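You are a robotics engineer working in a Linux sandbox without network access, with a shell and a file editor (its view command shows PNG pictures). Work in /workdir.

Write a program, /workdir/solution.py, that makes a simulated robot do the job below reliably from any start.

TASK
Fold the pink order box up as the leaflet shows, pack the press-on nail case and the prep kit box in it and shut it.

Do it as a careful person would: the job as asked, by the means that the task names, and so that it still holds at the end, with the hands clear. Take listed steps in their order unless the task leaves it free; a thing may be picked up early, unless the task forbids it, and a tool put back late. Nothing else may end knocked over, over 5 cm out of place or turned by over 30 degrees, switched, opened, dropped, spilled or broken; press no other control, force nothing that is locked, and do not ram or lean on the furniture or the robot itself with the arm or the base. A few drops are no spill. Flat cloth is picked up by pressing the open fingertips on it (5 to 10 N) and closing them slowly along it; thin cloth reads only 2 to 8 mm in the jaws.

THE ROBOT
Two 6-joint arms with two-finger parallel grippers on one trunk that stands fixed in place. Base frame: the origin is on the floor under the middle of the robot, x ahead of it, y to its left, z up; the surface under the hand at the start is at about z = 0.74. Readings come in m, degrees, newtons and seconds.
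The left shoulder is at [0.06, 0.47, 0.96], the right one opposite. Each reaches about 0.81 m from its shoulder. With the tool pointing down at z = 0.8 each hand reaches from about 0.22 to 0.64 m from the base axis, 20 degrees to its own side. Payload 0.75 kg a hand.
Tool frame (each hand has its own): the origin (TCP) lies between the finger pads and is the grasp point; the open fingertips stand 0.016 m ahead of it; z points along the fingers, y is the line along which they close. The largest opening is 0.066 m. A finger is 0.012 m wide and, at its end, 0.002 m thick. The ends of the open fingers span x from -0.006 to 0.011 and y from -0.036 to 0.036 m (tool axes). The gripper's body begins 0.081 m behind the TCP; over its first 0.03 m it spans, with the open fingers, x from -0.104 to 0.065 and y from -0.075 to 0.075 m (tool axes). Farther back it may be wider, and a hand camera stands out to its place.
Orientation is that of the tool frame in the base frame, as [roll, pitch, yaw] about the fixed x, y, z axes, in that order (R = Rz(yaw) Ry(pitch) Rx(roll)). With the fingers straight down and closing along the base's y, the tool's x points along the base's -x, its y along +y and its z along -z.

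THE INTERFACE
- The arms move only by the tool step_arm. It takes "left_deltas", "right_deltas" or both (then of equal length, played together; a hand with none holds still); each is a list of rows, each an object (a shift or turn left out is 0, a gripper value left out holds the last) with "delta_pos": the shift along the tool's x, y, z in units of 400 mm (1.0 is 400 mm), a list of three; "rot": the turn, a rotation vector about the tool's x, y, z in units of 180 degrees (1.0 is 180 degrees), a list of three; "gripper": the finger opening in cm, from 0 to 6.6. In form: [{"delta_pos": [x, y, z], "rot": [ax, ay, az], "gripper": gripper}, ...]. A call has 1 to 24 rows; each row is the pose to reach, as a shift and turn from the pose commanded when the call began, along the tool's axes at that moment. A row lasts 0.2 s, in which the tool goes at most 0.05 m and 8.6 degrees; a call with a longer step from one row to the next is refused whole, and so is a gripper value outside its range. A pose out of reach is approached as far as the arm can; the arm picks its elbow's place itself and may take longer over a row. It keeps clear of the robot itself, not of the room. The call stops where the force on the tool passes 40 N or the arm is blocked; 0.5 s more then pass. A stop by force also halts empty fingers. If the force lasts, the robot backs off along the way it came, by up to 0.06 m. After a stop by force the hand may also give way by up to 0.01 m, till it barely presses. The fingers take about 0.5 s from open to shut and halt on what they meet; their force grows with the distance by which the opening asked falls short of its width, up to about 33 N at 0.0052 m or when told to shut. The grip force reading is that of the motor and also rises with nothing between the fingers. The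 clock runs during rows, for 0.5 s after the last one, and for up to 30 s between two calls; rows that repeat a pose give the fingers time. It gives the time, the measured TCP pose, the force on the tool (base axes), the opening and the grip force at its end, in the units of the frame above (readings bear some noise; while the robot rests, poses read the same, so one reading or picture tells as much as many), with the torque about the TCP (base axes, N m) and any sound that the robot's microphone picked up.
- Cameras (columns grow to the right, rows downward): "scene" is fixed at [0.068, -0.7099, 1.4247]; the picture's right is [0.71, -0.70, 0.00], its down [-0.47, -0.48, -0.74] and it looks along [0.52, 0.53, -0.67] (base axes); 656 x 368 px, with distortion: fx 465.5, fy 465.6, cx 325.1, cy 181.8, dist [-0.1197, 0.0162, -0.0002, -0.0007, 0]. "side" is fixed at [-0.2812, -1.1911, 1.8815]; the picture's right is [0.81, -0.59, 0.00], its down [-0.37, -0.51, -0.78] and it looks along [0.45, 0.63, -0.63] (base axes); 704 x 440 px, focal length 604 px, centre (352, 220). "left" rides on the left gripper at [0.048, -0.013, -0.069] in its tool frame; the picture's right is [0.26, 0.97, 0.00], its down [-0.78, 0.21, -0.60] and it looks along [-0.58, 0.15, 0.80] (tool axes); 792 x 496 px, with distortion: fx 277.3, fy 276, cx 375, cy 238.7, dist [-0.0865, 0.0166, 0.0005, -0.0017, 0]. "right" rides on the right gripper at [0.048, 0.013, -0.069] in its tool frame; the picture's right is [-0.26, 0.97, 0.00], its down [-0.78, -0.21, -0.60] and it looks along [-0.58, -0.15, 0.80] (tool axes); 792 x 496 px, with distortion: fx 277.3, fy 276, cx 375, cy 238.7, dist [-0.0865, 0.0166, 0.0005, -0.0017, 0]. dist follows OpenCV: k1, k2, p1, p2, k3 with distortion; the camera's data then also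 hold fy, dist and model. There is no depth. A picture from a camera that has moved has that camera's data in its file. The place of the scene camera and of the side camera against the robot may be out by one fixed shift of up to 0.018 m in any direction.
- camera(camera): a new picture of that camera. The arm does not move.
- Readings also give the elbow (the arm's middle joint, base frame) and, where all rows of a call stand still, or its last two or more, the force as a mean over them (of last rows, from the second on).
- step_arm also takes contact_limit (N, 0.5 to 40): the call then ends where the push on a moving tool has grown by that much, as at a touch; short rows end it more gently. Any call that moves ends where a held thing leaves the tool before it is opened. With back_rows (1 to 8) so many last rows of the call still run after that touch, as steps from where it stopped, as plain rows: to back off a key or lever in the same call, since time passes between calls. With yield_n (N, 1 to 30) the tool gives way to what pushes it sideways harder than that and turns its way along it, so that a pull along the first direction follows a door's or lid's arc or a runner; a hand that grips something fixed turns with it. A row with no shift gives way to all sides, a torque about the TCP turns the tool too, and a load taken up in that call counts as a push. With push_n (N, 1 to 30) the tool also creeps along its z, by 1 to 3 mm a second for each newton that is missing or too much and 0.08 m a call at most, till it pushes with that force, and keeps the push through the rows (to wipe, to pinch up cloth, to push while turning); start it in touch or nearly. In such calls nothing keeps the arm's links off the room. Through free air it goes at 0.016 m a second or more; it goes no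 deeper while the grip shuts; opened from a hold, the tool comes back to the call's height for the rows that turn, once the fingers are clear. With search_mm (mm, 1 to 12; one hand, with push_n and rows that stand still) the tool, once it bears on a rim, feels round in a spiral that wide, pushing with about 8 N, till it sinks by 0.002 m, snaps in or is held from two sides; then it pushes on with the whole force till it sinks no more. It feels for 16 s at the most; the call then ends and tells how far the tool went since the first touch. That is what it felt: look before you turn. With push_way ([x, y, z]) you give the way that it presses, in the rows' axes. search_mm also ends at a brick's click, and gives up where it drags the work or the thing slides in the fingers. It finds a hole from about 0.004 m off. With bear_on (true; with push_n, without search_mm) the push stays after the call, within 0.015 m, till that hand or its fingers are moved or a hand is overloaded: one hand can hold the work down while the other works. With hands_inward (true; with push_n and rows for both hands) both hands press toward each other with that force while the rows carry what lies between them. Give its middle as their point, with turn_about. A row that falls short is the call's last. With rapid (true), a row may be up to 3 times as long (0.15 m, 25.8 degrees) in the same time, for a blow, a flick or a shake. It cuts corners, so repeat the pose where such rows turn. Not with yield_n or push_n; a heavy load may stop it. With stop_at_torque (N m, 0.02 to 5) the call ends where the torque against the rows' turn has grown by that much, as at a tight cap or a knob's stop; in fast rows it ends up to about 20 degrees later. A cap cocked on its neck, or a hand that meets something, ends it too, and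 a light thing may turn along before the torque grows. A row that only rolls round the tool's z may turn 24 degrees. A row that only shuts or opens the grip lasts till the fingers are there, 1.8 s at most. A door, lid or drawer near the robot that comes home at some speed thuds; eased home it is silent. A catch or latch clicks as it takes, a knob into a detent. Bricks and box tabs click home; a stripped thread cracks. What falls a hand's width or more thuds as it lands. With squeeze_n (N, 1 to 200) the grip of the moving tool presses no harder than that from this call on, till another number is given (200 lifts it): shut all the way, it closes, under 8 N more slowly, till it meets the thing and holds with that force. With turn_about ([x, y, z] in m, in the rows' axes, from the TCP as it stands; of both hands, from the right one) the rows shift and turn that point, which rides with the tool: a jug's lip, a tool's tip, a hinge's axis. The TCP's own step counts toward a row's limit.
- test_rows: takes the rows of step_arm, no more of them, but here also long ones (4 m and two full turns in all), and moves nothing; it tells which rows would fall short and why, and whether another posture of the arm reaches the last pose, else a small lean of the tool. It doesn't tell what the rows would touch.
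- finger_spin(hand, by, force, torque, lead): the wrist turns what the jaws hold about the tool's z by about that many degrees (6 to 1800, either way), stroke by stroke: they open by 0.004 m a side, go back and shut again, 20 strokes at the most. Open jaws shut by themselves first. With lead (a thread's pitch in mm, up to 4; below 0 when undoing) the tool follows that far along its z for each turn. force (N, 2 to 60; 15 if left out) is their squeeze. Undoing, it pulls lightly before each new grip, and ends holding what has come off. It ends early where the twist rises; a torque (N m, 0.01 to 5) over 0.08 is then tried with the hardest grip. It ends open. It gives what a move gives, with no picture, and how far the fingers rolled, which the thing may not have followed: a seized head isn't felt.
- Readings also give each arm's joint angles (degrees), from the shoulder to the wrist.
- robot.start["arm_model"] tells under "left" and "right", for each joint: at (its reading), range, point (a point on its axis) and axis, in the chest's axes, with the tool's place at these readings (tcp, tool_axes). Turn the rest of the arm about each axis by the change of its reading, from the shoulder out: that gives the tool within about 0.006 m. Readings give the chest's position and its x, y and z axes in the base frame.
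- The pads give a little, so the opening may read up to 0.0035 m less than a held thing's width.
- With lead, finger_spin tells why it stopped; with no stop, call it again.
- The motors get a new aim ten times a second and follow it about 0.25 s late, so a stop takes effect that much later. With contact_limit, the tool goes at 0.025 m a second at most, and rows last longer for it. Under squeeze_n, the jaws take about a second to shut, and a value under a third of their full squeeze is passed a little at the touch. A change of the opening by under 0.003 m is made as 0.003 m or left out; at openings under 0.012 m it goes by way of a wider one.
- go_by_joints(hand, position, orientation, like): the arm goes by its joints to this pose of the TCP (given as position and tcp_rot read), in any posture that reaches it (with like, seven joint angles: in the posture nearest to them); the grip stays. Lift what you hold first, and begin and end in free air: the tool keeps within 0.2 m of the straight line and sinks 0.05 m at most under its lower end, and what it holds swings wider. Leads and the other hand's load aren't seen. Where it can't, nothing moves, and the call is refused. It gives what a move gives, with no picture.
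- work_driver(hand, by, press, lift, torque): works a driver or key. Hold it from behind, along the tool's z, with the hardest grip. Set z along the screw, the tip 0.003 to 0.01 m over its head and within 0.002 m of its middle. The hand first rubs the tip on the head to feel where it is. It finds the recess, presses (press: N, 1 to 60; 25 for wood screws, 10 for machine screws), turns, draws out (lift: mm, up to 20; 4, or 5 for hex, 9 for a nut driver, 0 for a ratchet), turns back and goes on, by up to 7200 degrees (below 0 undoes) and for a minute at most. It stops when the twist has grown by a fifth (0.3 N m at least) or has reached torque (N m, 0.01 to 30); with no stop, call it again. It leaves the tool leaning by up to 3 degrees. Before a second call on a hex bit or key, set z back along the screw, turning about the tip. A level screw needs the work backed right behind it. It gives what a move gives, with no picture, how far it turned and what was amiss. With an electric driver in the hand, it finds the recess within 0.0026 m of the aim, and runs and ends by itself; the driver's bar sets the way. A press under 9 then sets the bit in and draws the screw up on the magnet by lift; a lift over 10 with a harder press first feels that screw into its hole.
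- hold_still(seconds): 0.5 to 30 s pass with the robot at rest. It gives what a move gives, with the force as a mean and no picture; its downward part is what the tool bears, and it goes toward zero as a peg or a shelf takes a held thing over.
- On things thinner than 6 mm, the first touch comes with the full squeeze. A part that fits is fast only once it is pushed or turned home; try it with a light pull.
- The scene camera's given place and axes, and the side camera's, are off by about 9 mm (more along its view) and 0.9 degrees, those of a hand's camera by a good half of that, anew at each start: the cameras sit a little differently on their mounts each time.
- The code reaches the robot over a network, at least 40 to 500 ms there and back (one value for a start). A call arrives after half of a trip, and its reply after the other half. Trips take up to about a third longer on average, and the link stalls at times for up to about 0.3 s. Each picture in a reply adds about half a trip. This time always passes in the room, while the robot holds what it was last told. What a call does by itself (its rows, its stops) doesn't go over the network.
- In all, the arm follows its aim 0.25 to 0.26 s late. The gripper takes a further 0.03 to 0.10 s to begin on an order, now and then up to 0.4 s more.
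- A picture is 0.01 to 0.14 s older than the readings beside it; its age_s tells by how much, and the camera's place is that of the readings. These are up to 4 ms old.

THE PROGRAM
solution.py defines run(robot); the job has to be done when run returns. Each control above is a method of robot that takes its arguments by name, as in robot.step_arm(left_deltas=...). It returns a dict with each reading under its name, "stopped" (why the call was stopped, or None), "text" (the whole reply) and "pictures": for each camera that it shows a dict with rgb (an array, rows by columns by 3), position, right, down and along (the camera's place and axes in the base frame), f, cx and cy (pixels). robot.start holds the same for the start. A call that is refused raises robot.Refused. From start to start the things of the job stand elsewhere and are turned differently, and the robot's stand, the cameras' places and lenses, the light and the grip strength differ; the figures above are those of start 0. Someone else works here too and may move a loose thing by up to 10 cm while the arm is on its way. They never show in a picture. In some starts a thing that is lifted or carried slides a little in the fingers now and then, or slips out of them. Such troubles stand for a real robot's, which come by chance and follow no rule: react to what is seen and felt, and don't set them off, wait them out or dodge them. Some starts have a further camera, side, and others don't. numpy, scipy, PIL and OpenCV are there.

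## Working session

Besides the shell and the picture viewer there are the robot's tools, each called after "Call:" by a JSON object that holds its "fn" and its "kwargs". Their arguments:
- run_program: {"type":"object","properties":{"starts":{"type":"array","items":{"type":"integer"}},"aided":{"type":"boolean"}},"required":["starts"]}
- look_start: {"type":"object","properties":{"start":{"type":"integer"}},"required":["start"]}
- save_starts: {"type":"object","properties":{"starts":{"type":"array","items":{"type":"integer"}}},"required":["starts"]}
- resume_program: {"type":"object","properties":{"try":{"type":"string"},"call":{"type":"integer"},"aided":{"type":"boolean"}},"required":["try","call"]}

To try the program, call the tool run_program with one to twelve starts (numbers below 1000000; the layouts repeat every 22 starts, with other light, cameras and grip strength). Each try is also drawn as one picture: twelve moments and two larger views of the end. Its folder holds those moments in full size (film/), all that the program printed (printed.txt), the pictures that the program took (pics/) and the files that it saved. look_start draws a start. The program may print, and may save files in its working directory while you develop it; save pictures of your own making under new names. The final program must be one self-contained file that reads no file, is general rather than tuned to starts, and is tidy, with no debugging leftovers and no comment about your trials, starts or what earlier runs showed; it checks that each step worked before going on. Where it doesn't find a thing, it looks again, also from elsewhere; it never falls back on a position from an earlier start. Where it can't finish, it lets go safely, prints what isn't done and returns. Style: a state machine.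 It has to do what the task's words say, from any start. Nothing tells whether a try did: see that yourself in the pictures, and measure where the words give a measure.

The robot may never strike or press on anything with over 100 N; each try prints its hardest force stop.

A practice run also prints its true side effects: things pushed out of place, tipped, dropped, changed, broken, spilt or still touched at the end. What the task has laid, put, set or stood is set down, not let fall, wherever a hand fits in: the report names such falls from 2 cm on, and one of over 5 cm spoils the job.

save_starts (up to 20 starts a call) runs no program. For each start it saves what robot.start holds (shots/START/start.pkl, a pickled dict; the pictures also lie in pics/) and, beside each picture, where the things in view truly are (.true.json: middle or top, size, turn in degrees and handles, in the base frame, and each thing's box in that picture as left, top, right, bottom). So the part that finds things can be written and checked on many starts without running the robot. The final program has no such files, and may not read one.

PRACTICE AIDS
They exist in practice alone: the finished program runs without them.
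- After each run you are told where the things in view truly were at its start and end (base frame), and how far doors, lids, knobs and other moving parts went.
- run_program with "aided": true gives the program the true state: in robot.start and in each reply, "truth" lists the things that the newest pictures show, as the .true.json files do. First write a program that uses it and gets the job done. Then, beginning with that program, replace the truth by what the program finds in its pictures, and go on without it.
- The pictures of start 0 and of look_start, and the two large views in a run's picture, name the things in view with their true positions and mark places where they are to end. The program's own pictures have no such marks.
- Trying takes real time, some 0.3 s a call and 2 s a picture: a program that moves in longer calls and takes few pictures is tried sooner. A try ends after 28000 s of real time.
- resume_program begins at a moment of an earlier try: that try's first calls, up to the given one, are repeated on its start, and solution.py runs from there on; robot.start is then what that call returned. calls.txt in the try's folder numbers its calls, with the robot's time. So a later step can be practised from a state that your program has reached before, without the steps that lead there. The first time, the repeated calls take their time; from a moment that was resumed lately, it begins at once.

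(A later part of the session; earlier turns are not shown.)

Call:
{"fn": "run_program", "kwargs": {"starts": [300,301,302,303,304,305,306,307,308,309,310,311]}}

```text
start 300: the program ran to its end; ended at 1236 s after 448 calls; force stops 0; side effects: none; picture: runs/068_start300/film.png
truly, at the start (base frame, m): pink order box middle [0.324, -0.212, 0.741], turned -96.0 degrees; press-on nail case middle [0.287, 0.09, 0.754], turned -87.0 degrees; pink order box inside top [0.325, -0.212, 0.743], turned -96.0 degrees; prep kit box middle [0.361, 0.09, 0.754], turned -95.0 degrees; order board middle [0.325, 0.09, 0.743], turned -90.0 degrees; pink order box left side middle [0.336, -0.097, 0.741], turned to -0.0 degrees (shut 90.0, open 0.0); pink order box back wall middle [0.418, -0.222, 0.741], turned to -0.0 degrees (shut 90.0, open 0.0); pink order box left front ear middle [0.244, -0.087, 0.741], turned to -0.0 degrees (shut 90.0, open 0.0); pink order box left back ear middle [0.428, -0.107, 0.741], turned to 0.0 degrees (shut 90.0, open 0.0); pink order box right side middle [0.311, -0.326, 0.741], turned to -0.0 degrees (shut 90.0, open 0.0); pink order box front wall middle [0.229, -0.201, 0.741], turned to -0.0 degrees (shut 90.0, open 0.0); pink order box right back ear middle [0.404, -0.336, 0.741], turned to 0.0 degrees (shut 90.0, open 0.0); pink order box lid middle [0.508, -0.231, 0.741], turned to -0.0 degrees (shut 90.0, open 0.0); pink order box wall top middle [0.197, -0.198, 0.741], turned to -0.0 degrees (shut 90.0, open 0.0); pink order box left lid wing middle [0.522, -0.129, 0.741], turned to 0.0 degrees (shut 90.0, open 0.0); pink order box right front ear middle [0.219, -0.316, 0.741], turned to -0.0 degrees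 (shut 90.0, open 0.0)
truly, at the end (base frame, m): pink order box middle [0.305, -0.113, 0.741], turned 179.0 degrees; press-on nail case middle [0.307, -0.098, 0.751], turned -180.0 degrees; pink order box inside top [0.305, -0.115, 0.743], turned 179.0 degrees; prep kit box middle [0.31, -0.149, 0.751], turned -180.0 degrees; pink order box wall top middle [0.305, -0.05, 0.799], turned to 88.0 degrees (shut 90.0, open 0.0); pink order box front wall middle [0.305, -0.046, 0.77], turned to 89.5 degrees (shut 90.0, open 0.0); pink order box back wall middle [0.304, -0.181, 0.77], turned to 87.7 degrees (shut 90.0, open 0.0); pink order box lid flap middle [0.305, -0.058, 0.776], turned to 88.1 degrees (shut 90.0, open 0.0); pink order box inner wall middle [0.305, -0.053, 0.771], turned to 91.3 degrees (shut 90.0, open 0.0); order board middle [0.326, 0.098, 0.743], turned -90.0 degrees; pink order box right front ear middle [0.248, -0.049, 0.77], turned to 89.6 degrees (shut 90.0, open 0.0); pink order box left front ear middle [0.362, -0.05, 0.77], turned to 89.6 degrees (shut 90.0, open 0.0); pink order box left back ear middle [0.361, -0.177, 0.77], turned to 89.5 degrees (shut 90.0, open 0.0); pink order box right back ear middle [0.247, -0.176, 0.77], turned to 89.5 degrees (shut 90.0, open 0.0); pink order box lid middle [0.304, -0.12, 0.799], turned to 91.6 degrees (shut 90.0, open 0.0); pink order box left lid wing middle [0.385, -0.118, 0.778], turned to 93.2 degrees (shut 90.0, open 0.0)
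truly, parts that move: pink order box left side turns from 90 (shut) to 0 (open) degrees: -0 at the start, -0 to 151.8 on the way, 89.9 at the end; pink order box back wall turns from 90 (shut) to 0 (open) degrees: -0 at the start, -1.4 to 90.5 on the way, 87.7 at the end; pink order box left front ear turns from 90 (shut) to 0 (open) degrees: -0 at the start, -48.3 to 144 on the way, 89.6 at the end; pink order box left back ear turns from 90 (shut) to 0 (open) degrees: 0 at the start, -48.3 to 146.2 on the way, 89.5 at the end; pink order box right side turns from 90 (shut) to 0 (open) degrees: -0 at the start, -0 to 156.5 on the way, 89.9 at the end; pink order box front wall turns from 90 (shut) to 0 (open) degrees: -0 at the start, -1.4 to 90.4 on the way, 89.5 at the end; pink order box right back ear turns from 90 (shut) to 0 (open) degrees: 0 at the start, -63.9 to 149.1 on the way, 89.5 at the end; pink order box lid turns from 90 (shut) to 0 (open) degrees: -0 at the start, -0.2 to 91.6 on the way, 91.6 at the end
Setback while trying to fold the sides up: the card's edge slipped off the fingertip
Setback while trying to fold the sides up: the card's edge slipped off the fingertip
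Setback while trying to fold the sides up: the card's edge slipped off the fingertip
The box is folded, packed and shut.

start 301: the program ran to its end; ended at 1095 s after 394 calls; force stops 0; side effects: none; picture: runs/068_start301/film.png
truly, at the start (base frame, m): pink order box middle [0.29, -0.211, 0.741], turned -95.0 degrees; press-on nail case middle [0.285, 0.096, 0.754], turned -86.0 degrees; pink order box inside top [0.292, -0.212, 0.743], turned -95.0 degrees; prep kit box middle [0.359, 0.098, 0.754], turned -94.0 degrees; pink order box right back ear middle [0.373, -0.334, 0.741], turned to 0.0 degrees (shut 90.0, open 0.0); pink order box right side middle [0.281, -0.326, 0.741], turned to -0.0 degrees (shut 90.0, open 0.0); pink order box back wall middle [0.385, -0.219, 0.741], turned to -0.0 degrees (shut 90.0, open 0.0); pink order box right lid wing middle [0.469, -0.329, 0.741], turned to 0.0 degrees (shut 90.0, open 0.0); pink order box lid middle [0.475, -0.226, 0.741], turned to -0.0 degrees (shut 90.0, open 0.0); pink order box right front ear middle [0.188, -0.319, 0.741], turned to -0.0 degrees (shut 90.0, open 0.0); order board middle [0.323, 0.097, 0.743], turned -89.0 degrees; pink order box front wall middle [0.195, -0.204, 0.741], turned to -0.0 degrees (shut 90.0, open 0.0); pink order box left back ear middle [0.391, -0.104, 0.741], turned to 0.0 degrees (shut 90.0, open 0.0); pink order box left side middle [0.299, -0.097, 0.741], turned to -0.0 degrees (shut 90.0, open 0.0); pink order box wall top middle [0.163, -0.201, 0.741], turned to -0.0 degrees (shut 90.0, open 0.0); pink order box left lid wing middle [0.486, -0.124, 0.741], turned to 0.0 degrees (shut 90.0, open 0.0)
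truly, at the end (base frame, m): pink order box middle [0.299, -0.111, 0.741], turned 180.0 degrees; press-on nail case middle [0.302, -0.095, 0.751], turned -180.0 degrees; pink order box inside top [0.299, -0.113, 0.743], turned 180.0 degrees; pink order box wall top middle [0.3, -0.047, 0.799], turned to 88.7 degrees (shut 90.0, open 0.0); pink order box front wall middle [0.3, -0.044, 0.77], turned to 89.5 degrees (shut 90.0, open 0.0); pink order box lid flap middle [0.3, -0.055, 0.776], turned to 87.0 degrees (shut 90.0, open 0.0); pink order box back wall middle [0.299, -0.179, 0.77], turned to 87.8 degrees (shut 90.0, open 0.0); pink order box inner wall middle [0.3, -0.051, 0.771], turned to 91.8 degrees (shut 90.0, open 0.0); pink order box right front ear middle [0.242, -0.047, 0.77], turned to 89.6 degrees (shut 90.0, open 0.0); pink order box left front ear middle [0.357, -0.048, 0.77], turned to 89.6 degrees (shut 90.0, open 0.0); order board middle [0.322, 0.109, 0.743], turned -89.0 degrees; pink order box left back ear middle [0.356, -0.175, 0.77], turned to 89.5 degrees (shut 90.0, open 0.0); pink order box right back ear middle [0.242, -0.174, 0.77], turned to 89.5 degrees (shut 90.0, open 0.0); pink order box lid middle [0.299, -0.118, 0.799], turned to 91.6 degrees (shut 90.0, open 0.0); pink order box left lid wing middle [0.38, -0.115, 0.778], turned to 94.7 degrees (shut 90.0, open 0.0); pink order box right lid wing middle [0.219, -0.114, 0.778], turned to 93.2 degrees (shut 90.0, open 0.0)
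truly, parts that move: pink order box right back ear turns from 90 (shut) to 0 (open) degrees: 0 at the start, -42 to 148.6 on the way, 89.5 at the end; pink order box right side turns from 90 (shut) to 0 (open) degrees: -0 at the start, -0 to 150.2 on the way, 89.7 at the end; pink order box back wall turns from 90 (shut) to 0 (open) degrees: -0 at the start, -1.5 to 90.5 on the way, 87.8 at the end; pink order box right lid wing turns from 90 (shut) to 0 (open) degrees: 0 at the start, 0 to 156.4 on the way, 93.2 at the end; pink order box lid turns from 90 (shut) to 0 (open) degrees: -0 at the start, -0.2 to 91.6 on the way, 91.6 at the end; pink order box right front ear turns from 90 (shut) to 0 (open) degrees: -0 at the start, -42 to 147.9 on the way, 89.6 at the end; pink order box front wall turns from 90 (shut) to 0 (open) degrees: -0 at the start, -1.1 to 90.4 on the way, 89.5 at the end; pink order box left back ear turns from 90 (shut) to 0 (open) degrees: 0 at the start, -55 to 146.9 on the way, 89.5 at the end
The box is folded, packed and shut.

start 302: the program ran to its end; ended at 1146 s after 377 calls; force stops 0; side effects: none; picture: runs/068_start302/film.png
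truly, at the start (base frame, m): pink order box middle [0.321, -0.055, 0.741], turned -88.0 degrees; press-on nail case middle [0.287, 0.24, 0.754], turned -87.0 degrees; pink order box inside top [0.323, -0.055, 0.743], turned -88.0 degrees; prep kit box middle [0.361, 0.24, 0.754], turned -95.0 degrees; pink order box back wall middle [0.416, -0.052, 0.741], turned to -0.0 degrees (shut 90.0, open 0.0); order board middle [0.325, 0.24, 0.743], turned -90.0 degrees; pink order box right side middle [0.325, -0.17, 0.741], turned to -0.0 degrees (shut 90.0, open 0.0); pink order box front wall middle [0.226, -0.058, 0.741], turned to -0.0 degrees (shut 90.0, open 0.0); pink order box right back ear middle [0.417, -0.167, 0.741], turned to 0.0 degrees (shut 90.0, open 0.0); pink order box left side middle [0.317, 0.06, 0.741], turned to -0.0 degrees (shut 90.0, open 0.0); pink order box left back ear middle [0.41, 0.063, 0.741], turned to 0.0 degrees (shut 90.0, open 0.0); pink order box wall top middle [0.194, -0.059, 0.741], turned to -0.0 degrees (shut 90.0, open 0.0); pink order box right front ear middle [0.232, -0.173, 0.741], turned to -0.0 degrees (shut 90.0, open 0.0); pink order box lid middle [0.506, -0.049, 0.741], turned to -0.0 degrees (shut 90.0, open 0.0); pink order box left front ear middle [0.225, 0.057, 0.741], turned to -0.0 degrees (shut 90.0, open 0.0); pink order box inner wall middle [0.162, -0.06, 0.741], turned to -0.0 degrees (shut 90.0, open 0.0)
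truly, at the end (base frame, m): pink order box middle [0.298, -0.113, 0.741], turned 179.0 degrees; press-on nail case middle [0.304, -0.097, 0.751], turned 178.0 degrees; pink order box inside top [0.298, -0.114, 0.743], turned 179.0 degrees; prep kit box middle [0.306, -0.148, 0.751], turned 179.0 degrees; pink order box wall top middle [0.299, -0.049, 0.799], turned to 88.2 degrees (shut 90.0, open 0.0); pink order box front wall middle [0.3, -0.046, 0.77], turned to 89.5 degrees (shut 90.0, open 0.0); pink order box lid flap middle [0.299, -0.057, 0.776], turned to 88.1 degrees (shut 90.0, open 0.0); pink order box back wall middle [0.296, -0.18, 0.77], turned to 87.7 degrees (shut 90.0, open 0.0); pink order box inner wall middle [0.299, -0.053, 0.771], turned to 91.2 degrees (shut 90.0, open 0.0); pink order box right front ear middle [0.242, -0.048, 0.77], turned to 89.6 degrees (shut 90.0, open 0.0); pink order box left front ear middle [0.357, -0.051, 0.77], turned to 89.6 degrees (shut 90.0, open 0.0); pink order box left back ear middle [0.354, -0.177, 0.77], turned to 89.5 degrees (shut 90.0, open 0.0); pink order box right back ear middle [0.239, -0.175, 0.77], turned to 89.5 degrees (shut 90.0, open 0.0); pink order box lid middle [0.298, -0.12, 0.799], turned to 91.6 degrees (shut 90.0, open 0.0); pink order box left lid wing middle [0.378, -0.118, 0.778], turned to 94.6 degrees (shut 90.0, open 0.0); pink order box right lid wing middle [0.217, -0.115, 0.778], turned to 93.4 degrees (shut 90.0, open 0.0)
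truly, parts that move: pink order box back wall turns from 90 (shut) to 0 (open) degrees: -0 at the start, -1.7 to 90.5 on the way, 87.7 at the end; pink order box right side turns from 90 (shut) to 0 (open) degrees: -0 at the start, -0 to 152.2 on the way, 89.9 at the end; pink order box front wall turns from 90 (shut) to 0 (open) degrees: -0 at the start, -0.6 to 90.4 on the way, 89.5 at the end; pink order box right back ear turns from 90 (shut) to 0 (open) degrees: 0 at the start, -49.7 to 150.2 on the way, 89.5 at the end; pink order box left side turns from 90 (shut) to 0 (open) degrees: -0 at the start, -0 to 153.6 on the way, 89.9 at the end; pink order box left back ear turns from 90 (shut) to 0 (open) degrees: 0 at the start, -54.4 to 146 on the way, 89.5 at the end; pink order box wall top turns from 90 (shut) to 0 (open) degrees: -0 at the start, -0.1 to 97.9 on the way, 88.2 at the end; pink order box right front ear turns from 90 (shut) to 0 (open) degrees: -0 at the start, -49.8 to 149.2 on the way, 89.6 at the end
The box is folded, packed and shut.

start 303: the program ran to its end; ended at 1138 s after 398 calls; force stops 0; side effects: none; picture: runs/068_start303/film.png
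truly, at the start (base frame, m): pink order box middle [0.412, -0.2, 0.741], turned -95.0 degrees; press-on nail case middle [0.337, 0.09, 0.754], turned -87.0 degrees; pink order box inside top [0.414, -0.2, 0.743], turned -95.0 degrees; prep kit box middle [0.411, 0.09, 0.754], turned -95.0 degrees; order board middle [0.375, 0.09, 0.743], turned -90.0 degrees; pink order box right side middle [0.403, -0.315, 0.741], turned to -0.0 degrees (shut 90.0, open 0.0); pink order box back wall middle [0.507, -0.208, 0.741], turned to -0.0 degrees (shut 90.0, open 0.0); pink order box right back ear middle [0.495, -0.322, 0.741], turned to 0.0 degrees (shut 90.0, open 0.0); pink order box front wall middle [0.317, -0.192, 0.741], turned to -0.0 degrees (shut 90.0, open 0.0); pink order box right front ear middle [0.31, -0.307, 0.741], turned to -0.0 degrees (shut 90.0, open 0.0); pink order box wall top middle [0.285, -0.19, 0.741], turned to -0.0 degrees (shut 90.0, open 0.0); pink order box left side middle [0.422, -0.085, 0.741], turned to -0.0 degrees (shut 90.0, open 0.0); pink order box inner wall middle [0.254, -0.187, 0.741], turned to -0.0 degrees (shut 90.0, open 0.0); pink order box left front ear middle [0.329, -0.078, 0.741], turned to -0.0 degrees (shut 90.0, open 0.0); pink order box lid middle [0.597, -0.215, 0.741], turned to -0.0 degrees (shut 90.0, open 0.0); pink order box right lid wing middle [0.591, -0.318, 0.741], turned to 0.0 degrees (shut 90.0, open 0.0)
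truly, at the end (base frame, m): pink order box middle [0.305, -0.118, 0.741], turned 179.0 degrees; press-on nail case middle [0.31, -0.104, 0.751], turned 179.0 degrees; pink order box inside top [0.305, -0.12, 0.743], turned 179.0 degrees; prep kit box middle [0.31, -0.157, 0.751], turned 179.0 degrees; pink order box wall top middle [0.306, -0.054, 0.799], turned to 89.0 degrees (shut 90.0, open 0.0); pink order box front wall middle [0.306, -0.051, 0.77], turned to 89.5 degrees (shut 90.0, open 0.0); pink order box lid flap middle [0.306, -0.063, 0.776], turned to 88.0 degrees (shut 90.0, open 0.0); pink order box back wall middle [0.304, -0.186, 0.77], turned to 87.8 degrees (shut 90.0, open 0.0); pink order box inner wall middle [0.306, -0.058, 0.77], turned to 90.3 degrees (shut 90.0, open 0.0); pink order box right front ear middle [0.249, -0.053, 0.77], turned to 89.6 degrees (shut 90.0, open 0.0); pink order box left front ear middle [0.363, -0.055, 0.77], turned to 89.6 degrees (shut 90.0, open 0.0); pink order box left back ear middle [0.361, -0.182, 0.77], turned to 89.5 degrees (shut 90.0, open 0.0); pink order box right back ear middle [0.247, -0.18, 0.77], turned to 89.5 degrees (shut 90.0, open 0.0); pink order box lid middle [0.305, -0.125, 0.799], turned to 91.7 degrees (shut 90.0, open 0.0); order board middle [0.383, 0.099, 0.743], turned -90.0 degrees; pink order box left lid wing middle [0.385, -0.123, 0.778], turned to 93.5 degrees (shut 90.0, open 0.0)
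truly, parts that move: pink order box right side turns from 90 (shut) to 0 (open) degrees: -0 at the start, -0 to 152.1 on the way, 90 at the end; pink order box back wall turns from 90 (shut) to 0 (open) degrees: -0 at the start, -1.4 to 90.5 on the way, 87.8 at the end; pink order box right back ear turns from 90 (shut) to 0 (open) degrees: 0 at the start, -49.2 to 149 on the way, 89.5 at the end; pink order box front wall turns from 90 (shut) to 0 (open) degrees: -0 at the start, -0.9 to 90.4 on the way, 89.5 at the end; pink order box right front ear turns from 90 (shut) to 0 (open) degrees: -0 at the start, -49.2 to 149.8 on the way, 89.6 at the end; pink order box wall top turns from 90 (shut) to 0 (open) degrees: -0 at the start, -0.1 to 97.9 on the way, 89 at the end; pink order box left side turns from 90 (shut) to 0 (open) degrees: -0 at the start, -0 to 150.8 on the way, 89.9 at the end; pink order box inner wall turns from 90 (shut) to 0 (open) degrees: -0 at the start, -0 to 109.8 on the way, 90.3 at the end
The box is folded, packed and shut.

start 304: the program ran to its end; ended at 1056 s after 385 calls; force stops 0; side effects: none; picture: runs/068_start304/film.png
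truly, at the start (base frame, m): pink order box middle [0.345, -0.159, 0.741], turned -86.0 degrees; press-on nail case middle [0.287, 0.14, 0.754], turned -87.0 degrees; pink order box inside top [0.347, -0.159, 0.743], turned -86.0 degrees; prep kit box middle [0.361, 0.14, 0.754], turned -95.0 degrees; order board middle [0.325, 0.14, 0.743], turned -90.0 degrees; pink order box left side middle [0.336, -0.044, 0.741], turned to -0.0 degrees (shut 90.0, open 0.0); pink order box left back ear middle [0.429, -0.037, 0.741], turned to 0.0 degrees (shut 90.0, open 0.0); pink order box front wall middle [0.25, -0.166, 0.741], turned to -0.0 degrees (shut 90.0, open 0.0); pink order box left front ear middle [0.244, -0.051, 0.741], turned to -0.0 degrees (shut 90.0, open 0.0); pink order box wall top middle [0.219, -0.169, 0.741], turned to -0.0 degrees (shut 90.0, open 0.0); pink order box back wall middle [0.44, -0.151, 0.741], turned to -0.0 degrees (shut 90.0, open 0.0); pink order box right side middle [0.354, -0.274, 0.741], turned to -0.0 degrees (shut 90.0, open 0.0); pink order box inner wall middle [0.187, -0.171, 0.741], turned to -0.0 degrees (shut 90.0, open 0.0); pink order box right front ear middle [0.262, -0.281, 0.741], turned to -0.0 degrees (shut 90.0, open 0.0); pink order box right back ear middle [0.447, -0.266, 0.741], turned to 0.0 degrees (shut 90.0, open 0.0); pink order box left lid wing middle [0.525, -0.041, 0.741], turned to 0.0 degrees (shut 90.0, open 0.0)
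truly, at the end (base frame, m): pink order box middle [0.302, -0.107, 0.741], turned -179.0 degrees; press-on nail case middle [0.305, -0.092, 0.751], turned -179.0 degrees; pink order box inside top [0.302, -0.109, 0.743], turned -179.0 degrees; prep kit box middle [0.31, -0.147, 0.751], turned -180.0 degrees; pink order box wall top middle [0.301, -0.044, 0.799], turned to 89.6 degrees (shut 90.0, open 0.0); pink order box back wall middle [0.303, -0.175, 0.77], turned to 87.8 degrees (shut 90.0, open 0.0); pink order box front wall middle [0.301, -0.04, 0.77], turned to 89.6 degrees (shut 90.0, open 0.0); pink order box lid flap middle [0.301, -0.052, 0.776], turned to 86.9 degrees (shut 90.0, open 0.0); pink order box inner wall middle [0.301, -0.047, 0.77], turned to 90.8 degrees (shut 90.0, open 0.0); pink order box right back ear middle [0.246, -0.172, 0.77], turned to 89.5 degrees (shut 90.0, open 0.0); pink order box left back ear middle [0.36, -0.17, 0.77], turned to 89.5 degrees (shut 90.0, open 0.0); pink order box left front ear middle [0.358, -0.043, 0.77], turned to 89.6 degrees (shut 90.0, open 0.0); pink order box right front ear middle [0.244, -0.045, 0.77], turned to 89.6 degrees (shut 90.0, open 0.0); pink order box lid middle [0.302, -0.114, 0.799], turned to 91.7 degrees (shut 90.0, open 0.0); order board middle [0.325, 0.15, 0.743], turned -90.0 degrees; pink order box right lid wing middle [0.222, -0.112, 0.778], turned to 94.1 degrees (shut 90.0, open 0.0)
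truly, parts that move: pink order box left side turns from 90 (shut) to 0 (open) degrees: -0 at the start, -0 to 150.2 on the way, 89.7 at the end; pink order box left back ear turns from 90 (shut) to 0 (open) degrees: 0 at the start, -42 to 146.9 on the way, 89.5 at the end; pink order box front wall turns from 90 (shut) to 0 (open) degrees: -0 at the start, -0.2 to 90.4 on the way, 89.6 at the end; pink order box left front ear turns from 90 (shut) to 0 (open) degrees: -0 at the start, -42 to 144.7 on the way, 89.6 at the end; pink order box wall top turns from 90 (shut) to 0 (open) degrees: -0 at the start, -0.2 to 98.2 on the way, 89.6 at the end; pink order box back wall turns from 90 (shut) to 0 (open) degrees: -0 at the start, -1.4 to 90.5 on the way, 87.8 at the end; pink order box right side turns from 90 (shut) to 0 (open) degrees: -0 at the start, -0 to 154.3 on the way, 89.8 at the end; pink order box inner wall turns from 90 (shut) to 0 (open) degrees: -0 at the start, -0 to 110.4 on the way, 90.8 at the end
The box is folded, packed and shut.

start 305: the program ran to its end; ended at 1092 s after 376 calls; force stops 0; side effects: none; picture: runs/068_start305/film.png
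truly, at the start (base frame, m): pink order box middle [0.343, -0.155, 0.741], turned -86.0 degrees; press-on nail case middle [0.287, 0.14, 0.754], turned -87.0 degrees; pink order box inside top [0.344, -0.155, 0.743], turned -86.0 degrees; prep kit box middle [0.361, 0.14, 0.754], turned -95.0 degrees; order board middle [0.325, 0.14, 0.743], turned -90.0 degrees; pink order box left side middle [0.334, -0.04, 0.741], turned to -0.0 degrees (shut 90.0, open 0.0); pink order box right side middle [0.351, -0.27, 0.741], turned to -0.0 degrees (shut 90.0, open 0.0); pink order box left back ear middle [0.427, -0.034, 0.741], turned to 0.0 degrees (shut 90.0, open 0.0); pink order box back wall middle [0.438, -0.148, 0.741], turned to -0.0 degrees (shut 90.0, open 0.0); pink order box right back ear middle [0.443, -0.263, 0.741], turned to 0.0 degrees (shut 90.0, open 0.0); pink order box left front ear middle [0.242, -0.047, 0.741], turned to -0.0 degrees (shut 90.0, open 0.0); pink order box front wall middle [0.248, -0.162, 0.741], turned to -0.0 degrees (shut 90.0, open 0.0); pink order box right front ear middle [0.259, -0.276, 0.741], turned to -0.0 degrees (shut 90.0, open 0.0); pink order box wall top middle [0.216, -0.164, 0.741], turned to -0.0 degrees (shut 90.0, open 0.0); pink order box lid middle [0.527, -0.142, 0.741], turned to -0.0 degrees (shut 90.0, open 0.0); pink order box right lid wing middle [0.538, -0.244, 0.741], turned to 0.0 degrees (shut 90.0, open 0.0)
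truly, at the end (base frame, m): pink order box middle [0.307, -0.111, 0.741], turned 180.0 degrees; press-on nail case middle [0.31, -0.094, 0.751], turned -180.0 degrees; pink order box inside top [0.307, -0.113, 0.743], turned 180.0 degrees; prep kit box middle [0.312, -0.148, 0.751], turned 179.0 degrees; pink order box wall top middle [0.307, -0.048, 0.799], turned to 88.2 degrees (shut 90.0, open 0.0); pink order box front wall middle [0.307, -0.044, 0.77], turned to 89.5 degrees (shut 90.0, open 0.0); pink order box back wall middle [0.306, -0.179, 0.77], turned to 87.8 degrees (shut 90.0, open 0.0); pink order box lid flap middle [0.307, -0.056, 0.776], turned to 88.1 degrees (shut 90.0, open 0.0); pink order box inner wall middle [0.307, -0.051, 0.771], turned to 91.1 degrees (shut 90.0, open 0.0); pink order box right front ear middle [0.25, -0.048, 0.77], turned to 89.6 degrees (shut 90.0, open 0.0); pink order box left front ear middle [0.364, -0.048, 0.77], turned to 89.6 degrees (shut 90.0, open 0.0); pink order box left back ear middle [0.364, -0.175, 0.77], turned to 89.5 degrees (shut 90.0, open 0.0); pink order box right back ear middle [0.249, -0.174, 0.77], turned to 89.5 degrees (shut 90.0, open 0.0); pink order box lid middle [0.307, -0.118, 0.799], turned to 91.6 degrees (shut 90.0, open 0.0); order board middle [0.326, 0.149, 0.743], turned -90.0 degrees; pink order box left lid wing middle [0.387, -0.115, 0.778], turned to 93.7 degrees (shut 90.0, open 0.0)
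truly, parts that move: pink order box left side turns from 90 (shut) to 0 (open) degrees: -0 at the start, -0 to 151.3 on the way, 89.8 at the end; pink order box right side turns from 90 (shut) to 0 (open) degrees: -0 at the start, -0 to 149.7 on the way, 90 at the end; pink order box left back ear turns from 90 (shut) to 0 (open) degrees: 0 at the start, -46.6 to 144.8 on the way, 89.5 at the end; pink order box back wall turns from 90 (shut) to 0 (open) degrees: -0 at the start, -1.6 to 90.5 on the way, 87.8 at the end; pink order box right back ear turns from 90 (shut) to 0 (open) degrees: 0 at the start, -40.1 to 149.6 on the way, 89.5 at the end; pink order box left front ear turns from 90 (shut) to 0 (open) degrees: -0 at the start, -46.6 to 144.8 on the way, 89.6 at the end; pink order box front wall turns from 90 (shut) to 0 (open) degrees: -0 at the start, -1 to 90.4 on the way, 89.5 at the end; pink order box right front ear turns from 90 (shut) to 0 (open) degrees: -0 at the start, -40.2 to 150.1 on the way, 89.6 at the end
The box is folded, packed and shut.

start 306: the program ran to its end; ended at 1283 s after 425 calls; force stops 0; side effects: none; picture: runs/068_start306/film.png
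truly, at the start (base frame, m): pink order box middle [0.387, -0.202, 0.741], turned -90.0 degrees; press-on nail case middle [0.337, 0.09, 0.754], turned -87.0 degrees; pink order box inside top [0.389, -0.202, 0.743], turned -90.0 degrees; prep kit box middle [0.411, 0.09, 0.754], turned -95.0 degrees; order board middle [0.375, 0.09, 0.743], turned -90.0 degrees; pink order box front wall middle [0.292, -0.203, 0.741], turned to -0.0 degrees (shut 90.0, open 0.0); pink order box left side middle [0.386, -0.087, 0.741], turned to -0.0 degrees (shut 90.0, open 0.0); pink order box wall top middle [0.26, -0.203, 0.741], turned to -0.0 degrees (shut 90.0, open 0.0); pink order box left front ear middle [0.293, -0.088, 0.741], turned to -0.0 degrees (shut 90.0, open 0.0); pink order box right side middle [0.388, -0.317, 0.741], turned to -0.0 degrees (shut 90.0, open 0.0); pink order box right front ear middle [0.295, -0.318, 0.741], turned to -0.0 degrees (shut 90.0, open 0.0); pink order box inner wall middle [0.228, -0.203, 0.741], turned to -0.0 degrees (shut 90.0, open 0.0); pink order box back wall middle [0.482, -0.201, 0.741], turned to -0.0 degrees (shut 90.0, open 0.0); pink order box left back ear middle [0.479, -0.086, 0.741], turned to 0.0 degrees (shut 90.0, open 0.0); pink order box right back ear middle [0.48, -0.316, 0.741], turned to 0.0 degrees (shut 90.0, open 0.0); pink order box lid middle [0.572, -0.201, 0.741], turned to -0.0 degrees (shut 90.0, open 0.0)
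truly, at the end (base frame, m): pink order box middle [0.301, -0.116, 0.741], turned -180.0 degrees; press-on nail case middle [0.303, -0.098, 0.751], turned -179.0 degrees; pink order box inside top [0.301, -0.117, 0.743], turned -180.0 degrees; prep kit box middle [0.307, -0.151, 0.751], turned -179.0 degrees; pink order box wall top middle [0.301, -0.052, 0.799], turned to 89.3 degrees (shut 90.0, open 0.0); pink order box front wall middle [0.301, -0.049, 0.77], turned to 89.5 degrees (shut 90.0, open 0.0); pink order box lid flap middle [0.301, -0.06, 0.776], turned to 87.3 degrees (shut 90.0, open 0.0); pink order box back wall middle [0.301, -0.183, 0.77], turned to 87.7 degrees (shut 90.0, open 0.0); pink order box inner wall middle [0.301, -0.055, 0.77], turned to 90.8 degrees (shut 90.0, open 0.0); pink order box left front ear middle [0.358, -0.052, 0.77], turned to 89.6 degrees (shut 90.0, open 0.0); pink order box right front ear middle [0.244, -0.052, 0.77], turned to 89.6 degrees (shut 90.0, open 0.0); pink order box right back ear middle [0.244, -0.179, 0.77], turned to 89.5 degrees (shut 90.0, open 0.0); pink order box left back ear middle [0.358, -0.179, 0.77], turned to 89.5 degrees (shut 90.0, open 0.0); order board middle [0.376, 0.094, 0.743], turned -90.0 degrees; pink order box lid middle [0.301, -0.123, 0.799], turned to 91.6 degrees (shut 90.0, open 0.0); pink order box right lid wing middle [0.22, -0.12, 0.778], turned to 93.5 degrees (shut 90.0, open 0.0)
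truly, parts that move: pink order box front wall turns from 90 (shut) to 0 (open) degrees: -0 at the start, -0.9 to 90.4 on the way, 89.5 at the end; pink order box left side turns from 90 (shut) to 0 (open) degrees: -0 at the start, -0 to 155.1 on the way, 90 at the end; pink order box wall top turns from 90 (shut) to 0 (open) degrees: -0 at the start, -0.1 to 98.5 on the way, 89.3 at the end; pink order box left front ear turns from 90 (shut) to 0 (open) degrees: -0 at the start, -59.5 to 145.3 on the way, 89.6 at the end; pink order box right side turns from 90 (shut) to 0 (open) degrees: -0 at the start, -0 to 155.7 on the way, 90.1 at the end; pink order box right front ear turns from 90 (shut) to 0 (open) degrees: -0 at the start, -61.8 to 149.6 on the way, 89.6 at the end; pink order box inner wall turns from 90 (shut) to 0 (open) degrees: -0 at the start, -0 to 109.5 on the way, 90.8 at the end; pink order box back wall turns from 90 (shut) to 0 (open) degrees: -0 at the start, -1.3 to 90.5 on the way, 87.7 at the end
Setback while trying to fold the sides up: the card's edge slipped off the fingertip
The box is folded, packed and shut.

start 307: the program ran to its end; ended at 1106 s after 388 calls; force stops 0; side effects: none; picture: runs/068_start307/film.png
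truly, at the start (base frame, m): pink order box middle [0.353, -0.16, 0.741], turned -98.0 degrees; press-on nail case middle [0.287, 0.14, 0.754], turned -87.0 degrees; pink order box inside top [0.354, -0.16, 0.743], turned -98.0 degrees; prep kit box middle [0.361, 0.14, 0.754], turned -95.0 degrees; order board middle [0.325, 0.14, 0.743], turned -90.0 degrees; pink order box left front ear middle [0.276, -0.033, 0.741], turned to -0.0 degrees (shut 90.0, open 0.0); pink order box left side middle [0.368, -0.046, 0.741], turned to -0.0 degrees (shut 90.0, open 0.0); pink order box left back ear middle [0.46, -0.058, 0.741], turned to 0.0 degrees (shut 90.0, open 0.0); pink order box front wall middle [0.258, -0.147, 0.741], turned to -0.0 degrees (shut 90.0, open 0.0); pink order box wall top middle [0.227, -0.143, 0.741], turned to -0.0 degrees (shut 90.0, open 0.0); pink order box right side middle [0.337, -0.274, 0.741], turned to -0.0 degrees (shut 90.0, open 0.0); pink order box right front ear middle [0.245, -0.261, 0.741], turned to -0.0 degrees (shut 90.0, open 0.0); pink order box inner wall middle [0.195, -0.139, 0.741], turned to -0.0 degrees (shut 90.0, open 0.0); pink order box back wall middle [0.447, -0.173, 0.741], turned to -0.0 degrees (shut 90.0, open 0.0); pink order box right back ear middle [0.429, -0.286, 0.741], turned to 0.0 degrees (shut 90.0, open 0.0); pink order box left lid wing middle [0.553, -0.083, 0.741], turned to 0.0 degrees (shut 90.0, open 0.0)
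truly, at the end (base frame, m): pink order box middle [0.306, -0.108, 0.741], turned -179.0 degrees; press-on nail case middle [0.308, -0.094, 0.751], turned -180.0 degrees; pink order box inside top [0.306, -0.11, 0.743], turned -179.0 degrees; prep kit box middle [0.312, -0.148, 0.751], turned -178.0 degrees; pink order box wall top middle [0.305, -0.045, 0.799], turned to 87.4 degrees (shut 90.0, open 0.0); pink order box front wall middle [0.305, -0.041, 0.77], turned to 89.5 degrees (shut 90.0, open 0.0); pink order box lid flap middle [0.305, -0.053, 0.776], turned to 88.1 degrees (shut 90.0, open 0.0); pink order box back wall middle [0.306, -0.176, 0.77], turned to 87.8 degrees (shut 90.0, open 0.0); pink order box inner wall middle [0.305, -0.048, 0.771], turned to 91.9 degrees (shut 90.0, open 0.0); pink order box left front ear middle [0.362, -0.044, 0.77], turned to 89.6 degrees (shut 90.0, open 0.0); pink order box right front ear middle [0.248, -0.045, 0.77], turned to 89.6 degrees (shut 90.0, open 0.0); pink order box right back ear middle [0.249, -0.172, 0.77], turned to 89.5 degrees (shut 90.0, open 0.0); pink order box left back ear middle [0.363, -0.171, 0.77], turned to 89.5 degrees (shut 90.0, open 0.0); pink order box lid middle [0.306, -0.115, 0.799], turned to 91.7 degrees (shut 90.0, open 0.0); order board middle [0.326, 0.15, 0.743], turned -90.0 degrees; pink order box right lid wing middle [0.225, -0.113, 0.778], turned to 93.3 degrees (shut 90.0, open 0.0)
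truly, parts that move: pink order box left front ear turns from 90 (shut) to 0 (open) degrees: -0 at the start, -47.8 to 145.1 on the way, 89.6 at the end; pink order box left side turns from 90 (shut) to 0 (open) degrees: -0 at the start, -0 to 151.7 on the way, 89.8 at the end; pink order box left back ear turns from 90 (shut) to 0 (open) degrees: 0 at the start, -47.7 to 145.4 on the way, 89.5 at the end; pink order box front wall turns from 90 (shut) to 0 (open) degrees: -0 at the start, -0.1 to 90.4 on the way, 89.5 at the end; pink order box wall top turns from 90 (shut) to 0 (open) degrees: -0 at the start, -0.1 to 98.2 on the way, 87.4 at the end; pink order box right side turns from 90 (shut) to 0 (open) degrees: -0 at the start, -0 to 150.8 on the way, 90 at the end; pink order box right front ear turns from 90 (shut) to 0 (open) degrees: -0 at the start, -44.4 to 149.5 on the way, 89.6 at the end; pink order box inner wall turns from 90 (shut) to 0 (open) degrees: -0 at the start, -0 to 109.4 on the way, 91.9 at the end
The box is folded, packed and shut.

start 308: the program ran to its end; ended at 1255 s after 385 calls; force stops 0; side effects: none; picture: runs/068_start308/film.png
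truly, at the start (base frame, m): pink order box middle [0.44, -0.261, 0.741], turned -95.0 degrees; press-on nail case middle [0.387, 0.04, 0.754], turned -87.0 degrees; pink order box inside top [0.441, -0.261, 0.743], turned -95.0 degrees; prep kit box middle [0.461, 0.04, 0.754], turned -95.0 degrees; pink order box right side middle [0.43, -0.376, 0.741], turned to -0.0 degrees (shut 90.0, open 0.0); pink order box front wall middle [0.345, -0.253, 0.741], turned to -0.0 degrees (shut 90.0, open 0.0); pink order box right front ear middle [0.338, -0.367, 0.741], turned to -0.0 degrees (shut 90.0, open 0.0); pink order box wall top middle [0.313, -0.25, 0.741], turned to -0.0 degrees (shut 90.0, open 0.0); pink order box back wall middle [0.535, -0.269, 0.741], turned to -0.0 degrees (shut 90.0, open 0.0); pink order box right back ear middle [0.522, -0.383, 0.741], turned to 0.0 degrees (shut 90.0, open 0.0); pink order box inner wall middle [0.282, -0.247, 0.741], turned to -0.0 degrees (shut 90.0, open 0.0); pink order box left side middle [0.45, -0.146, 0.741], turned to -0.0 degrees (shut 90.0, open 0.0); pink order box left front ear middle [0.357, -0.138, 0.741], turned to -0.0 degrees (shut 90.0, open 0.0); pink order box left back ear middle [0.542, -0.154, 0.741], turned to 0.0 degrees (shut 90.0, open 0.0); order board middle [0.425, 0.04, 0.743], turned -90.0 degrees; pink order box lid middle [0.624, -0.277, 0.741], turned to -0.0 degrees (shut 90.0, open 0.0)
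truly, at the end (base frame, m): pink order box middle [0.302, -0.108, 0.741], turned 179.0 degrees; press-on nail case middle [0.305, -0.094, 0.751], turned -180.0 degrees; pink order box inside top [0.302, -0.11, 0.743], turned 179.0 degrees; prep kit box middle [0.308, -0.146, 0.751], turned 178.0 degrees; pink order box wall top middle [0.302, -0.044, 0.799], turned to 87.9 degrees (shut 90.0, open 0.0); pink order box front wall middle [0.303, -0.041, 0.77], turned to 89.5 degrees (shut 90.0, open 0.0); pink order box lid flap middle [0.302, -0.053, 0.776], turned to 88.2 degrees (shut 90.0, open 0.0); pink order box back wall middle [0.301, -0.176, 0.77], turned to 87.8 degrees (shut 90.0, open 0.0); pink order box inner wall middle [0.302, -0.048, 0.771], turned to 91.4 degrees (shut 90.0, open 0.0); pink order box right front ear middle [0.246, -0.044, 0.77], turned to 89.6 degrees (shut 90.0, open 0.0); pink order box left front ear middle [0.36, -0.045, 0.77], turned to 89.6 degrees (shut 90.0, open 0.0); pink order box left back ear middle [0.358, -0.172, 0.77], turned to 89.5 degrees (shut 90.0, open 0.0); pink order box right back ear middle [0.244, -0.171, 0.77], turned to 89.5 degrees (shut 90.0, open 0.0); pink order box lid middle [0.302, -0.115, 0.799], turned to 91.6 degrees (shut 90.0, open 0.0); order board middle [0.428, 0.058, 0.743], turned -89.0 degrees; pink order box left lid wing middle [0.382, -0.113, 0.778], turned to 95.0 degrees (shut 90.0, open 0.0)
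truly, parts that move: pink order box right side turns from 90 (shut) to 0 (open) degrees: -0 at the start, -0 to 153.3 on the way, 90.7 at the end; pink order box front wall turns from 90 (shut) to 0 (open) degrees: -0 at the start, -1.1 to 90.4 on the way, 89.5 at the end; pink order box right front ear turns from 90 (shut) to 0 (open) degrees: -0 at the start, -53.4 to 151.1 on the way, 89.6 at the end; pink order box wall top turns from 90 (shut) to 0 (open) degrees: -0 at the start, -0.1 to 98.4 on the way, 87.9 at the end; pink order box back wall turns from 90 (shut) to 0 (open) degrees: -0 at the start, -1.5 to 90.5 on the way, 87.8 at the end; pink order box right back ear turns from 90 (shut) to 0 (open) degrees: 0 at the start, -53.4 to 148.9 on the way, 89.5 at the end; pink order box inner wall turns from 90 (shut) to 0 (open) degrees: -0 at the start, -0 to 109.5 on the way, 91.4 at the end; pink order box left side turns from 90 (shut) to 0 (open) degrees: -0 at the start, -0 to 153.7 on the way, 90 at the end
The box is folded, packed and shut.

start 309: the program ran to its end; ended at 1174 s after 425 calls; force stops 0; side effects: none; picture: runs/068_start309/film.png
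truly, at the start (base frame, m): pink order box middle [0.36, -0.262, 0.741], turned -93.0 degrees; press-on nail case middle [0.287, 0.04, 0.754], turned -87.0 degrees; pink order box inside top [0.361, -0.262, 0.743], turned -93.0 degrees; prep kit box middle [0.361, 0.04, 0.754], turned -95.0 degrees; order board middle [0.325, 0.04, 0.743], turned -90.0 degrees; pink order box right side middle [0.353, -0.377, 0.741], turned to -0.0 degrees (shut 90.0, open 0.0); pink order box left side middle [0.366, -0.147, 0.741], turned to -0.0 degrees (shut 90.0, open 0.0); pink order box right front ear middle [0.261, -0.371, 0.741], turned to -0.0 degrees (shut 90.0, open 0.0); pink order box left front ear middle [0.274, -0.141, 0.741], turned to -0.0 degrees (shut 90.0, open 0.0); pink order box right back ear middle [0.446, -0.382, 0.741], turned to 0.0 degrees (shut 90.0, open 0.0); pink order box front wall middle [0.265, -0.256, 0.741], turned to -0.0 degrees (shut 90.0, open 0.0); pink order box back wall middle [0.455, -0.267, 0.741], turned to -0.0 degrees (shut 90.0, open 0.0); pink order box left back ear middle [0.459, -0.152, 0.741], turned to 0.0 degrees (shut 90.0, open 0.0); pink order box wall top middle [0.233, -0.254, 0.741], turned to -0.0 degrees (shut 90.0, open 0.0); pink order box inner wall middle [0.201, -0.252, 0.741], turned to -0.0 degrees (shut 90.0, open 0.0); pink order box right lid wing middle [0.542, -0.375, 0.741], turned to 0.0 degrees (shut 90.0, open 0.0)
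truly, at the end (base frame, m): pink order box middle [0.302, -0.109, 0.741], turned 179.0 degrees; press-on nail case middle [0.305, -0.093, 0.751], turned 180.0 degrees; pink order box inside top [0.302, -0.111, 0.743], turned 179.0 degrees; prep kit box middle [0.308, -0.147, 0.751], turned -180.0 degrees; pink order box wall top middle [0.303, -0.045, 0.799], turned to 88.0 degrees (shut 90.0, open 0.0); pink order box front wall middle [0.303, -0.042, 0.77], turned to 89.5 degrees (shut 90.0, open 0.0); pink order box lid flap middle [0.303, -0.054, 0.776], turned to 88.1 degrees (shut 90.0, open 0.0); order board middle [0.326, 0.069, 0.743], turned -90.0 degrees; pink order box back wall middle [0.302, -0.177, 0.77], turned to 87.7 degrees (shut 90.0, open 0.0); pink order box inner wall middle [0.303, -0.049, 0.771], turned to 91.3 degrees (shut 90.0, open 0.0); pink order box right front ear middle [0.246, -0.045, 0.77], turned to 89.6 degrees (shut 90.0, open 0.0); pink order box left front ear middle [0.36, -0.046, 0.77], turned to 89.6 degrees (shut 90.0, open 0.0); pink order box left back ear middle [0.359, -0.173, 0.77], turned to 89.5 degrees (shut 90.0, open 0.0); pink order box right back ear middle [0.245, -0.172, 0.77], turned to 89.5 degrees (shut 90.0, open 0.0); pink order box lid middle [0.302, -0.116, 0.799], turned to 91.6 degrees (shut 90.0, open 0.0); pink order box left lid wing middle [0.383, -0.114, 0.778], turned to 92.5 degrees (shut 90.0, open 0.0)
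truly, parts that move: pink order box right side turns from 90 (shut) to 0 (open) degrees: -0 at the start, -0 to 148.3 on the way, 89.9 at the end; pink order box left side turns from 90 (shut) to 0 (open) degrees: -0 at the start, -0 to 151.9 on the way, 89.9 at the end; pink order box right front ear turns from 90 (shut) to 0 (open) degrees: -0 at the start, -34.2 to 149.8 on the way, 89.6 at the end; pink order box left front ear turns from 90 (shut) to 0 (open) degrees: -0 at the start, -48.5 to 146.8 on the way, 89.6 at the end; pink order box right back ear turns from 90 (shut) to 0 (open) degrees: 0 at the start, -34.1 to 149.8 on the way, 89.5 at the end; pink order box front wall turns from 90 (shut) to 0 (open) degrees: -0 at the start, -1.8 to 90.4 on the way, 89.5 at the end; pink order box back wall turns from 90 (shut) to 0 (open) degrees: -0 at the start, -1.4 to 90.5 on the way, 87.7 at the end; pink order box left back ear turns from 90 (shut) to 0 (open) degrees: 0 at the start, -48.5 to 145.6 on the way, 89.5 at the end
The box is folded, packed and shut.

start 310: the program ran to its end; ended at 1055 s after 392 calls; force stops 0; side effects: none; picture: runs/068_start310/film.png
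truly, at the start (base frame, m): pink order box middle [0.389, -0.212, 0.741], turned -97.0 degrees; press-on nail case middle [0.337, 0.09, 0.754], turned -87.0 degrees; pink order box inside top [0.391, -0.212, 0.743], turned -97.0 degrees; prep kit box middle [0.411, 0.09, 0.754], turned -95.0 degrees; pink order box right back ear middle [0.467, -0.337, 0.741], turned to 0.0 degrees (shut 90.0, open 0.0); pink order box right side middle [0.375, -0.326, 0.741], turned to -0.0 degrees (shut 90.0, open 0.0); pink order box back wall middle [0.483, -0.223, 0.741], turned to -0.0 degrees (shut 90.0, open 0.0); pink order box right lid wing middle [0.563, -0.337, 0.741], turned to 0.0 degrees (shut 90.0, open 0.0); pink order box right front ear middle [0.283, -0.315, 0.741], turned to -0.0 degrees (shut 90.0, open 0.0); pink order box lid middle [0.573, -0.234, 0.741], turned to -0.0 degrees (shut 90.0, open 0.0); pink order box front wall middle [0.294, -0.2, 0.741], turned to -0.0 degrees (shut 90.0, open 0.0); order board middle [0.375, 0.09, 0.743], turned -90.0 degrees; pink order box wall top middle [0.263, -0.197, 0.741], turned to -0.0 degrees (shut 90.0, open 0.0); pink order box left back ear middle [0.495, -0.109, 0.741], turned to 0.0 degrees (shut 90.0, open 0.0); pink order box left side middle [0.403, -0.097, 0.741], turned to -0.0 degrees (shut 90.0, open 0.0); pink order box inner wall middle [0.231, -0.193, 0.741], turned to -0.0 degrees (shut 90.0, open 0.0)
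truly, at the end (base frame, m): pink order box middle [0.309, -0.109, 0.741], turned -179.0 degrees; press-on nail case middle [0.313, -0.094, 0.751], turned -179.0 degrees; pink order box inside top [0.309, -0.111, 0.743], turned -179.0 degrees; prep kit box middle [0.319, -0.147, 0.751], turned -176.0 degrees; pink order box wall top middle [0.308, -0.046, 0.799], turned to 88.6 degrees (shut 90.0, open 0.0); pink order box front wall middle [0.308, -0.043, 0.77], turned to 89.5 degrees (shut 90.0, open 0.0); pink order box lid flap middle [0.309, -0.054, 0.776], turned to 88.1 degrees (shut 90.0, open 0.0); pink order box inner wall middle [0.309, -0.05, 0.771], turned to 90.7 degrees (shut 90.0, open 0.0); pink order box back wall middle [0.31, -0.177, 0.77], turned to 87.7 degrees (shut 90.0, open 0.0); pink order box left front ear middle [0.366, -0.045, 0.77], turned to 89.6 degrees (shut 90.0, open 0.0); pink order box right front ear middle [0.251, -0.047, 0.77], turned to 89.6 degrees (shut 90.0, open 0.0); pink order box right back ear middle [0.253, -0.173, 0.77], turned to 89.5 degrees (shut 90.0, open 0.0); pink order box left back ear middle [0.367, -0.172, 0.77], turned to 89.5 degrees (shut 90.0, open 0.0); order board middle [0.377, 0.096, 0.743], turned -90.0 degrees; pink order box lid middle [0.309, -0.117, 0.799], turned to 91.6 degrees (shut 90.0, open 0.0); pink order box right lid wing middle [0.228, -0.114, 0.778], turned to 93.2 degrees (shut 90.0, open 0.0)
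truly, parts that move: pink order box right back ear turns from 90 (shut) to 0 (open) degrees: 0 at the start, -44.3 to 148.5 on the way, 89.5 at the end; pink order box right side turns from 90 (shut) to 0 (open) degrees: -0 at the start, -0 to 150.8 on the way, 90 at the end; pink order box back wall turns from 90 (shut) to 0 (open) degrees: -0 at the start, -1.5 to 90.5 on the way, 87.7 at the end; pink order box right lid wing turns from 90 (shut) to 0 (open) degrees: 0 at the start, 0 to 156.2 on the way, 93.2 at the end; pink order box right front ear turns from 90 (shut) to 0 (open) degrees: -0 at the start, -44.4 to 150.2 on the way, 89.6 at the end; pink order box lid turns from 90 (shut) to 0 (open) degrees: -0 at the start, -0.2 to 91.7 on the way, 91.6 at the end; pink order box front wall turns from 90 (shut) to 0 (open) degrees: -0 at the start, -0.4 to 90.4 on the way, 89.5 at the end; pink order box wall top turns from 90 (shut) to 0 (open) degrees: -0 at the start, -0.2 to 98.3 on the way, 88.6 at the end
The box is folded, packed and shut.

start 311: the program ran to its end; ended at 1145 s after 437 calls; force stops 0; side effects: none; picture: runs/068_start311/film.png
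truly, at the start (base frame, m): pink order box middle [0.338, -0.107, 0.741], turned -92.0 degrees; press-on nail case middle [0.287, 0.19, 0.754], turned -87.0 degrees; pink order box inside top [0.34, -0.107, 0.743], turned -92.0 degrees; prep kit box middle [0.361, 0.19, 0.754], turned -95.0 degrees; order board middle [0.325, 0.19, 0.743], turned -90.0 degrees; pink order box right side middle [0.335, -0.222, 0.741], turned to -0.0 degrees (shut 90.0, open 0.0); pink order box front wall middle [0.243, -0.104, 0.741], turned to -0.0 degrees (shut 90.0, open 0.0); pink order box back wall middle [0.434, -0.11, 0.741], turned to -0.0 degrees (shut 90.0, open 0.0); pink order box right front ear middle [0.242, -0.219, 0.741], turned to -0.0 degrees (shut 90.0, open 0.0); pink order box wall top middle [0.211, -0.103, 0.741], turned to -0.0 degrees (shut 90.0, open 0.0); pink order box right back ear middle [0.427, -0.225, 0.741], turned to 0.0 degrees (shut 90.0, open 0.0); pink order box left side middle [0.342, 0.008, 0.741], turned to -0.0 degrees (shut 90.0, open 0.0); pink order box inner wall middle [0.18, -0.102, 0.741], turned to -0.0 degrees (shut 90.0, open 0.0); pink order box left front ear middle [0.249, 0.011, 0.741], turned to -0.0 degrees (shut 90.0, open 0.0); pink order box left back ear middle [0.434, 0.005, 0.741], turned to 0.0 degrees (shut 90.0, open 0.0); pink order box lid middle [0.524, -0.113, 0.741], turned to -0.0 degrees (shut 90.0, open 0.0)
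truly, at the end (base frame, m): pink order box middle [0.305, -0.106, 0.741], turned -180.0 degrees; press-on nail case middle [0.309, -0.089, 0.751], turned -179.0 degrees; pink order box inside top [0.305, -0.108, 0.743], turned -180.0 degrees; prep kit box middle [0.312, -0.143, 0.751], turned -179.0 degrees; pink order box wall top middle [0.305, -0.042, 0.799], turned to 87.9 degrees (shut 90.0, open 0.0); pink order box front wall middle [0.304, -0.039, 0.77], turned to 89.5 degrees (shut 90.0, open 0.0); pink order box lid flap middle [0.305, -0.051, 0.776], turned to 88.1 degrees (shut 90.0, open 0.0); pink order box inner wall middle [0.305, -0.046, 0.771], turned to 91.4 degrees (shut 90.0, open 0.0); pink order box back wall middle [0.305, -0.174, 0.77], turned to 87.8 degrees (shut 90.0, open 0.0); pink order box left front ear middle [0.362, -0.042, 0.77], turned to 89.6 degrees (shut 90.0, open 0.0); pink order box right front ear middle [0.247, -0.043, 0.77], turned to 89.6 degrees (shut 90.0, open 0.0); pink order box right back ear middle [0.248, -0.17, 0.77], turned to 89.5 degrees (shut 90.0, open 0.0); pink order box left back ear middle [0.363, -0.169, 0.77], turned to 89.5 degrees (shut 90.0, open 0.0); pink order box lid middle [0.305, -0.113, 0.799], turned to 91.7 degrees (shut 90.0, open 0.0); order board middle [0.325, 0.199, 0.743], turned -89.0 degrees; pink order box right lid wing middle [0.224, -0.11, 0.778], turned to 93.2 degrees (shut 90.0, open 0.0)
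truly, parts that move: pink order box right side turns from 90 (shut) to 0 (open) degrees: -0 at the start, -0 to 150.9 on the way, 89.8 at the end; pink order box front wall turns from 90 (shut) to 0 (open) degrees: -0 at the start, -0.7 to 90.5 on the way, 89.5 at the end; pink order box back wall turns from 90 (shut) to 0 (open) degrees: -0 at the start, -1.8 to 90.5 on the way, 87.8 at the end; pink order box right front ear turns from 90 (shut) to 0 (open) degrees: -0 at the start, -44.9 to 149.6 on the way, 89.6 at the end; pink order box wall top turns from 90 (shut) to 0 (open) degrees: -0 at the start, -0.1 to 98.3 on the way, 87.9 at the end; pink order box right back ear turns from 90 (shut) to 0 (open) degrees: 0 at the start, -44.9 to 149 on the way, 89.5 at the end; pink order box left side turns from 90 (shut) to 0 (open) degrees: -0 at the start, -0 to 149.4 on the way, 89.8 at the end; pink order box inner wall turns from 90 (shut) to 0 (open) degrees: -0 at the start, -0 to 109.2 on the way, 91.4 at the end
Setback while trying to slide the board aside: the board is not to be seen
Setback while trying to fold the sides up: the card's edge slipped off the fingertip
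The box is folded, packed and shut.
```

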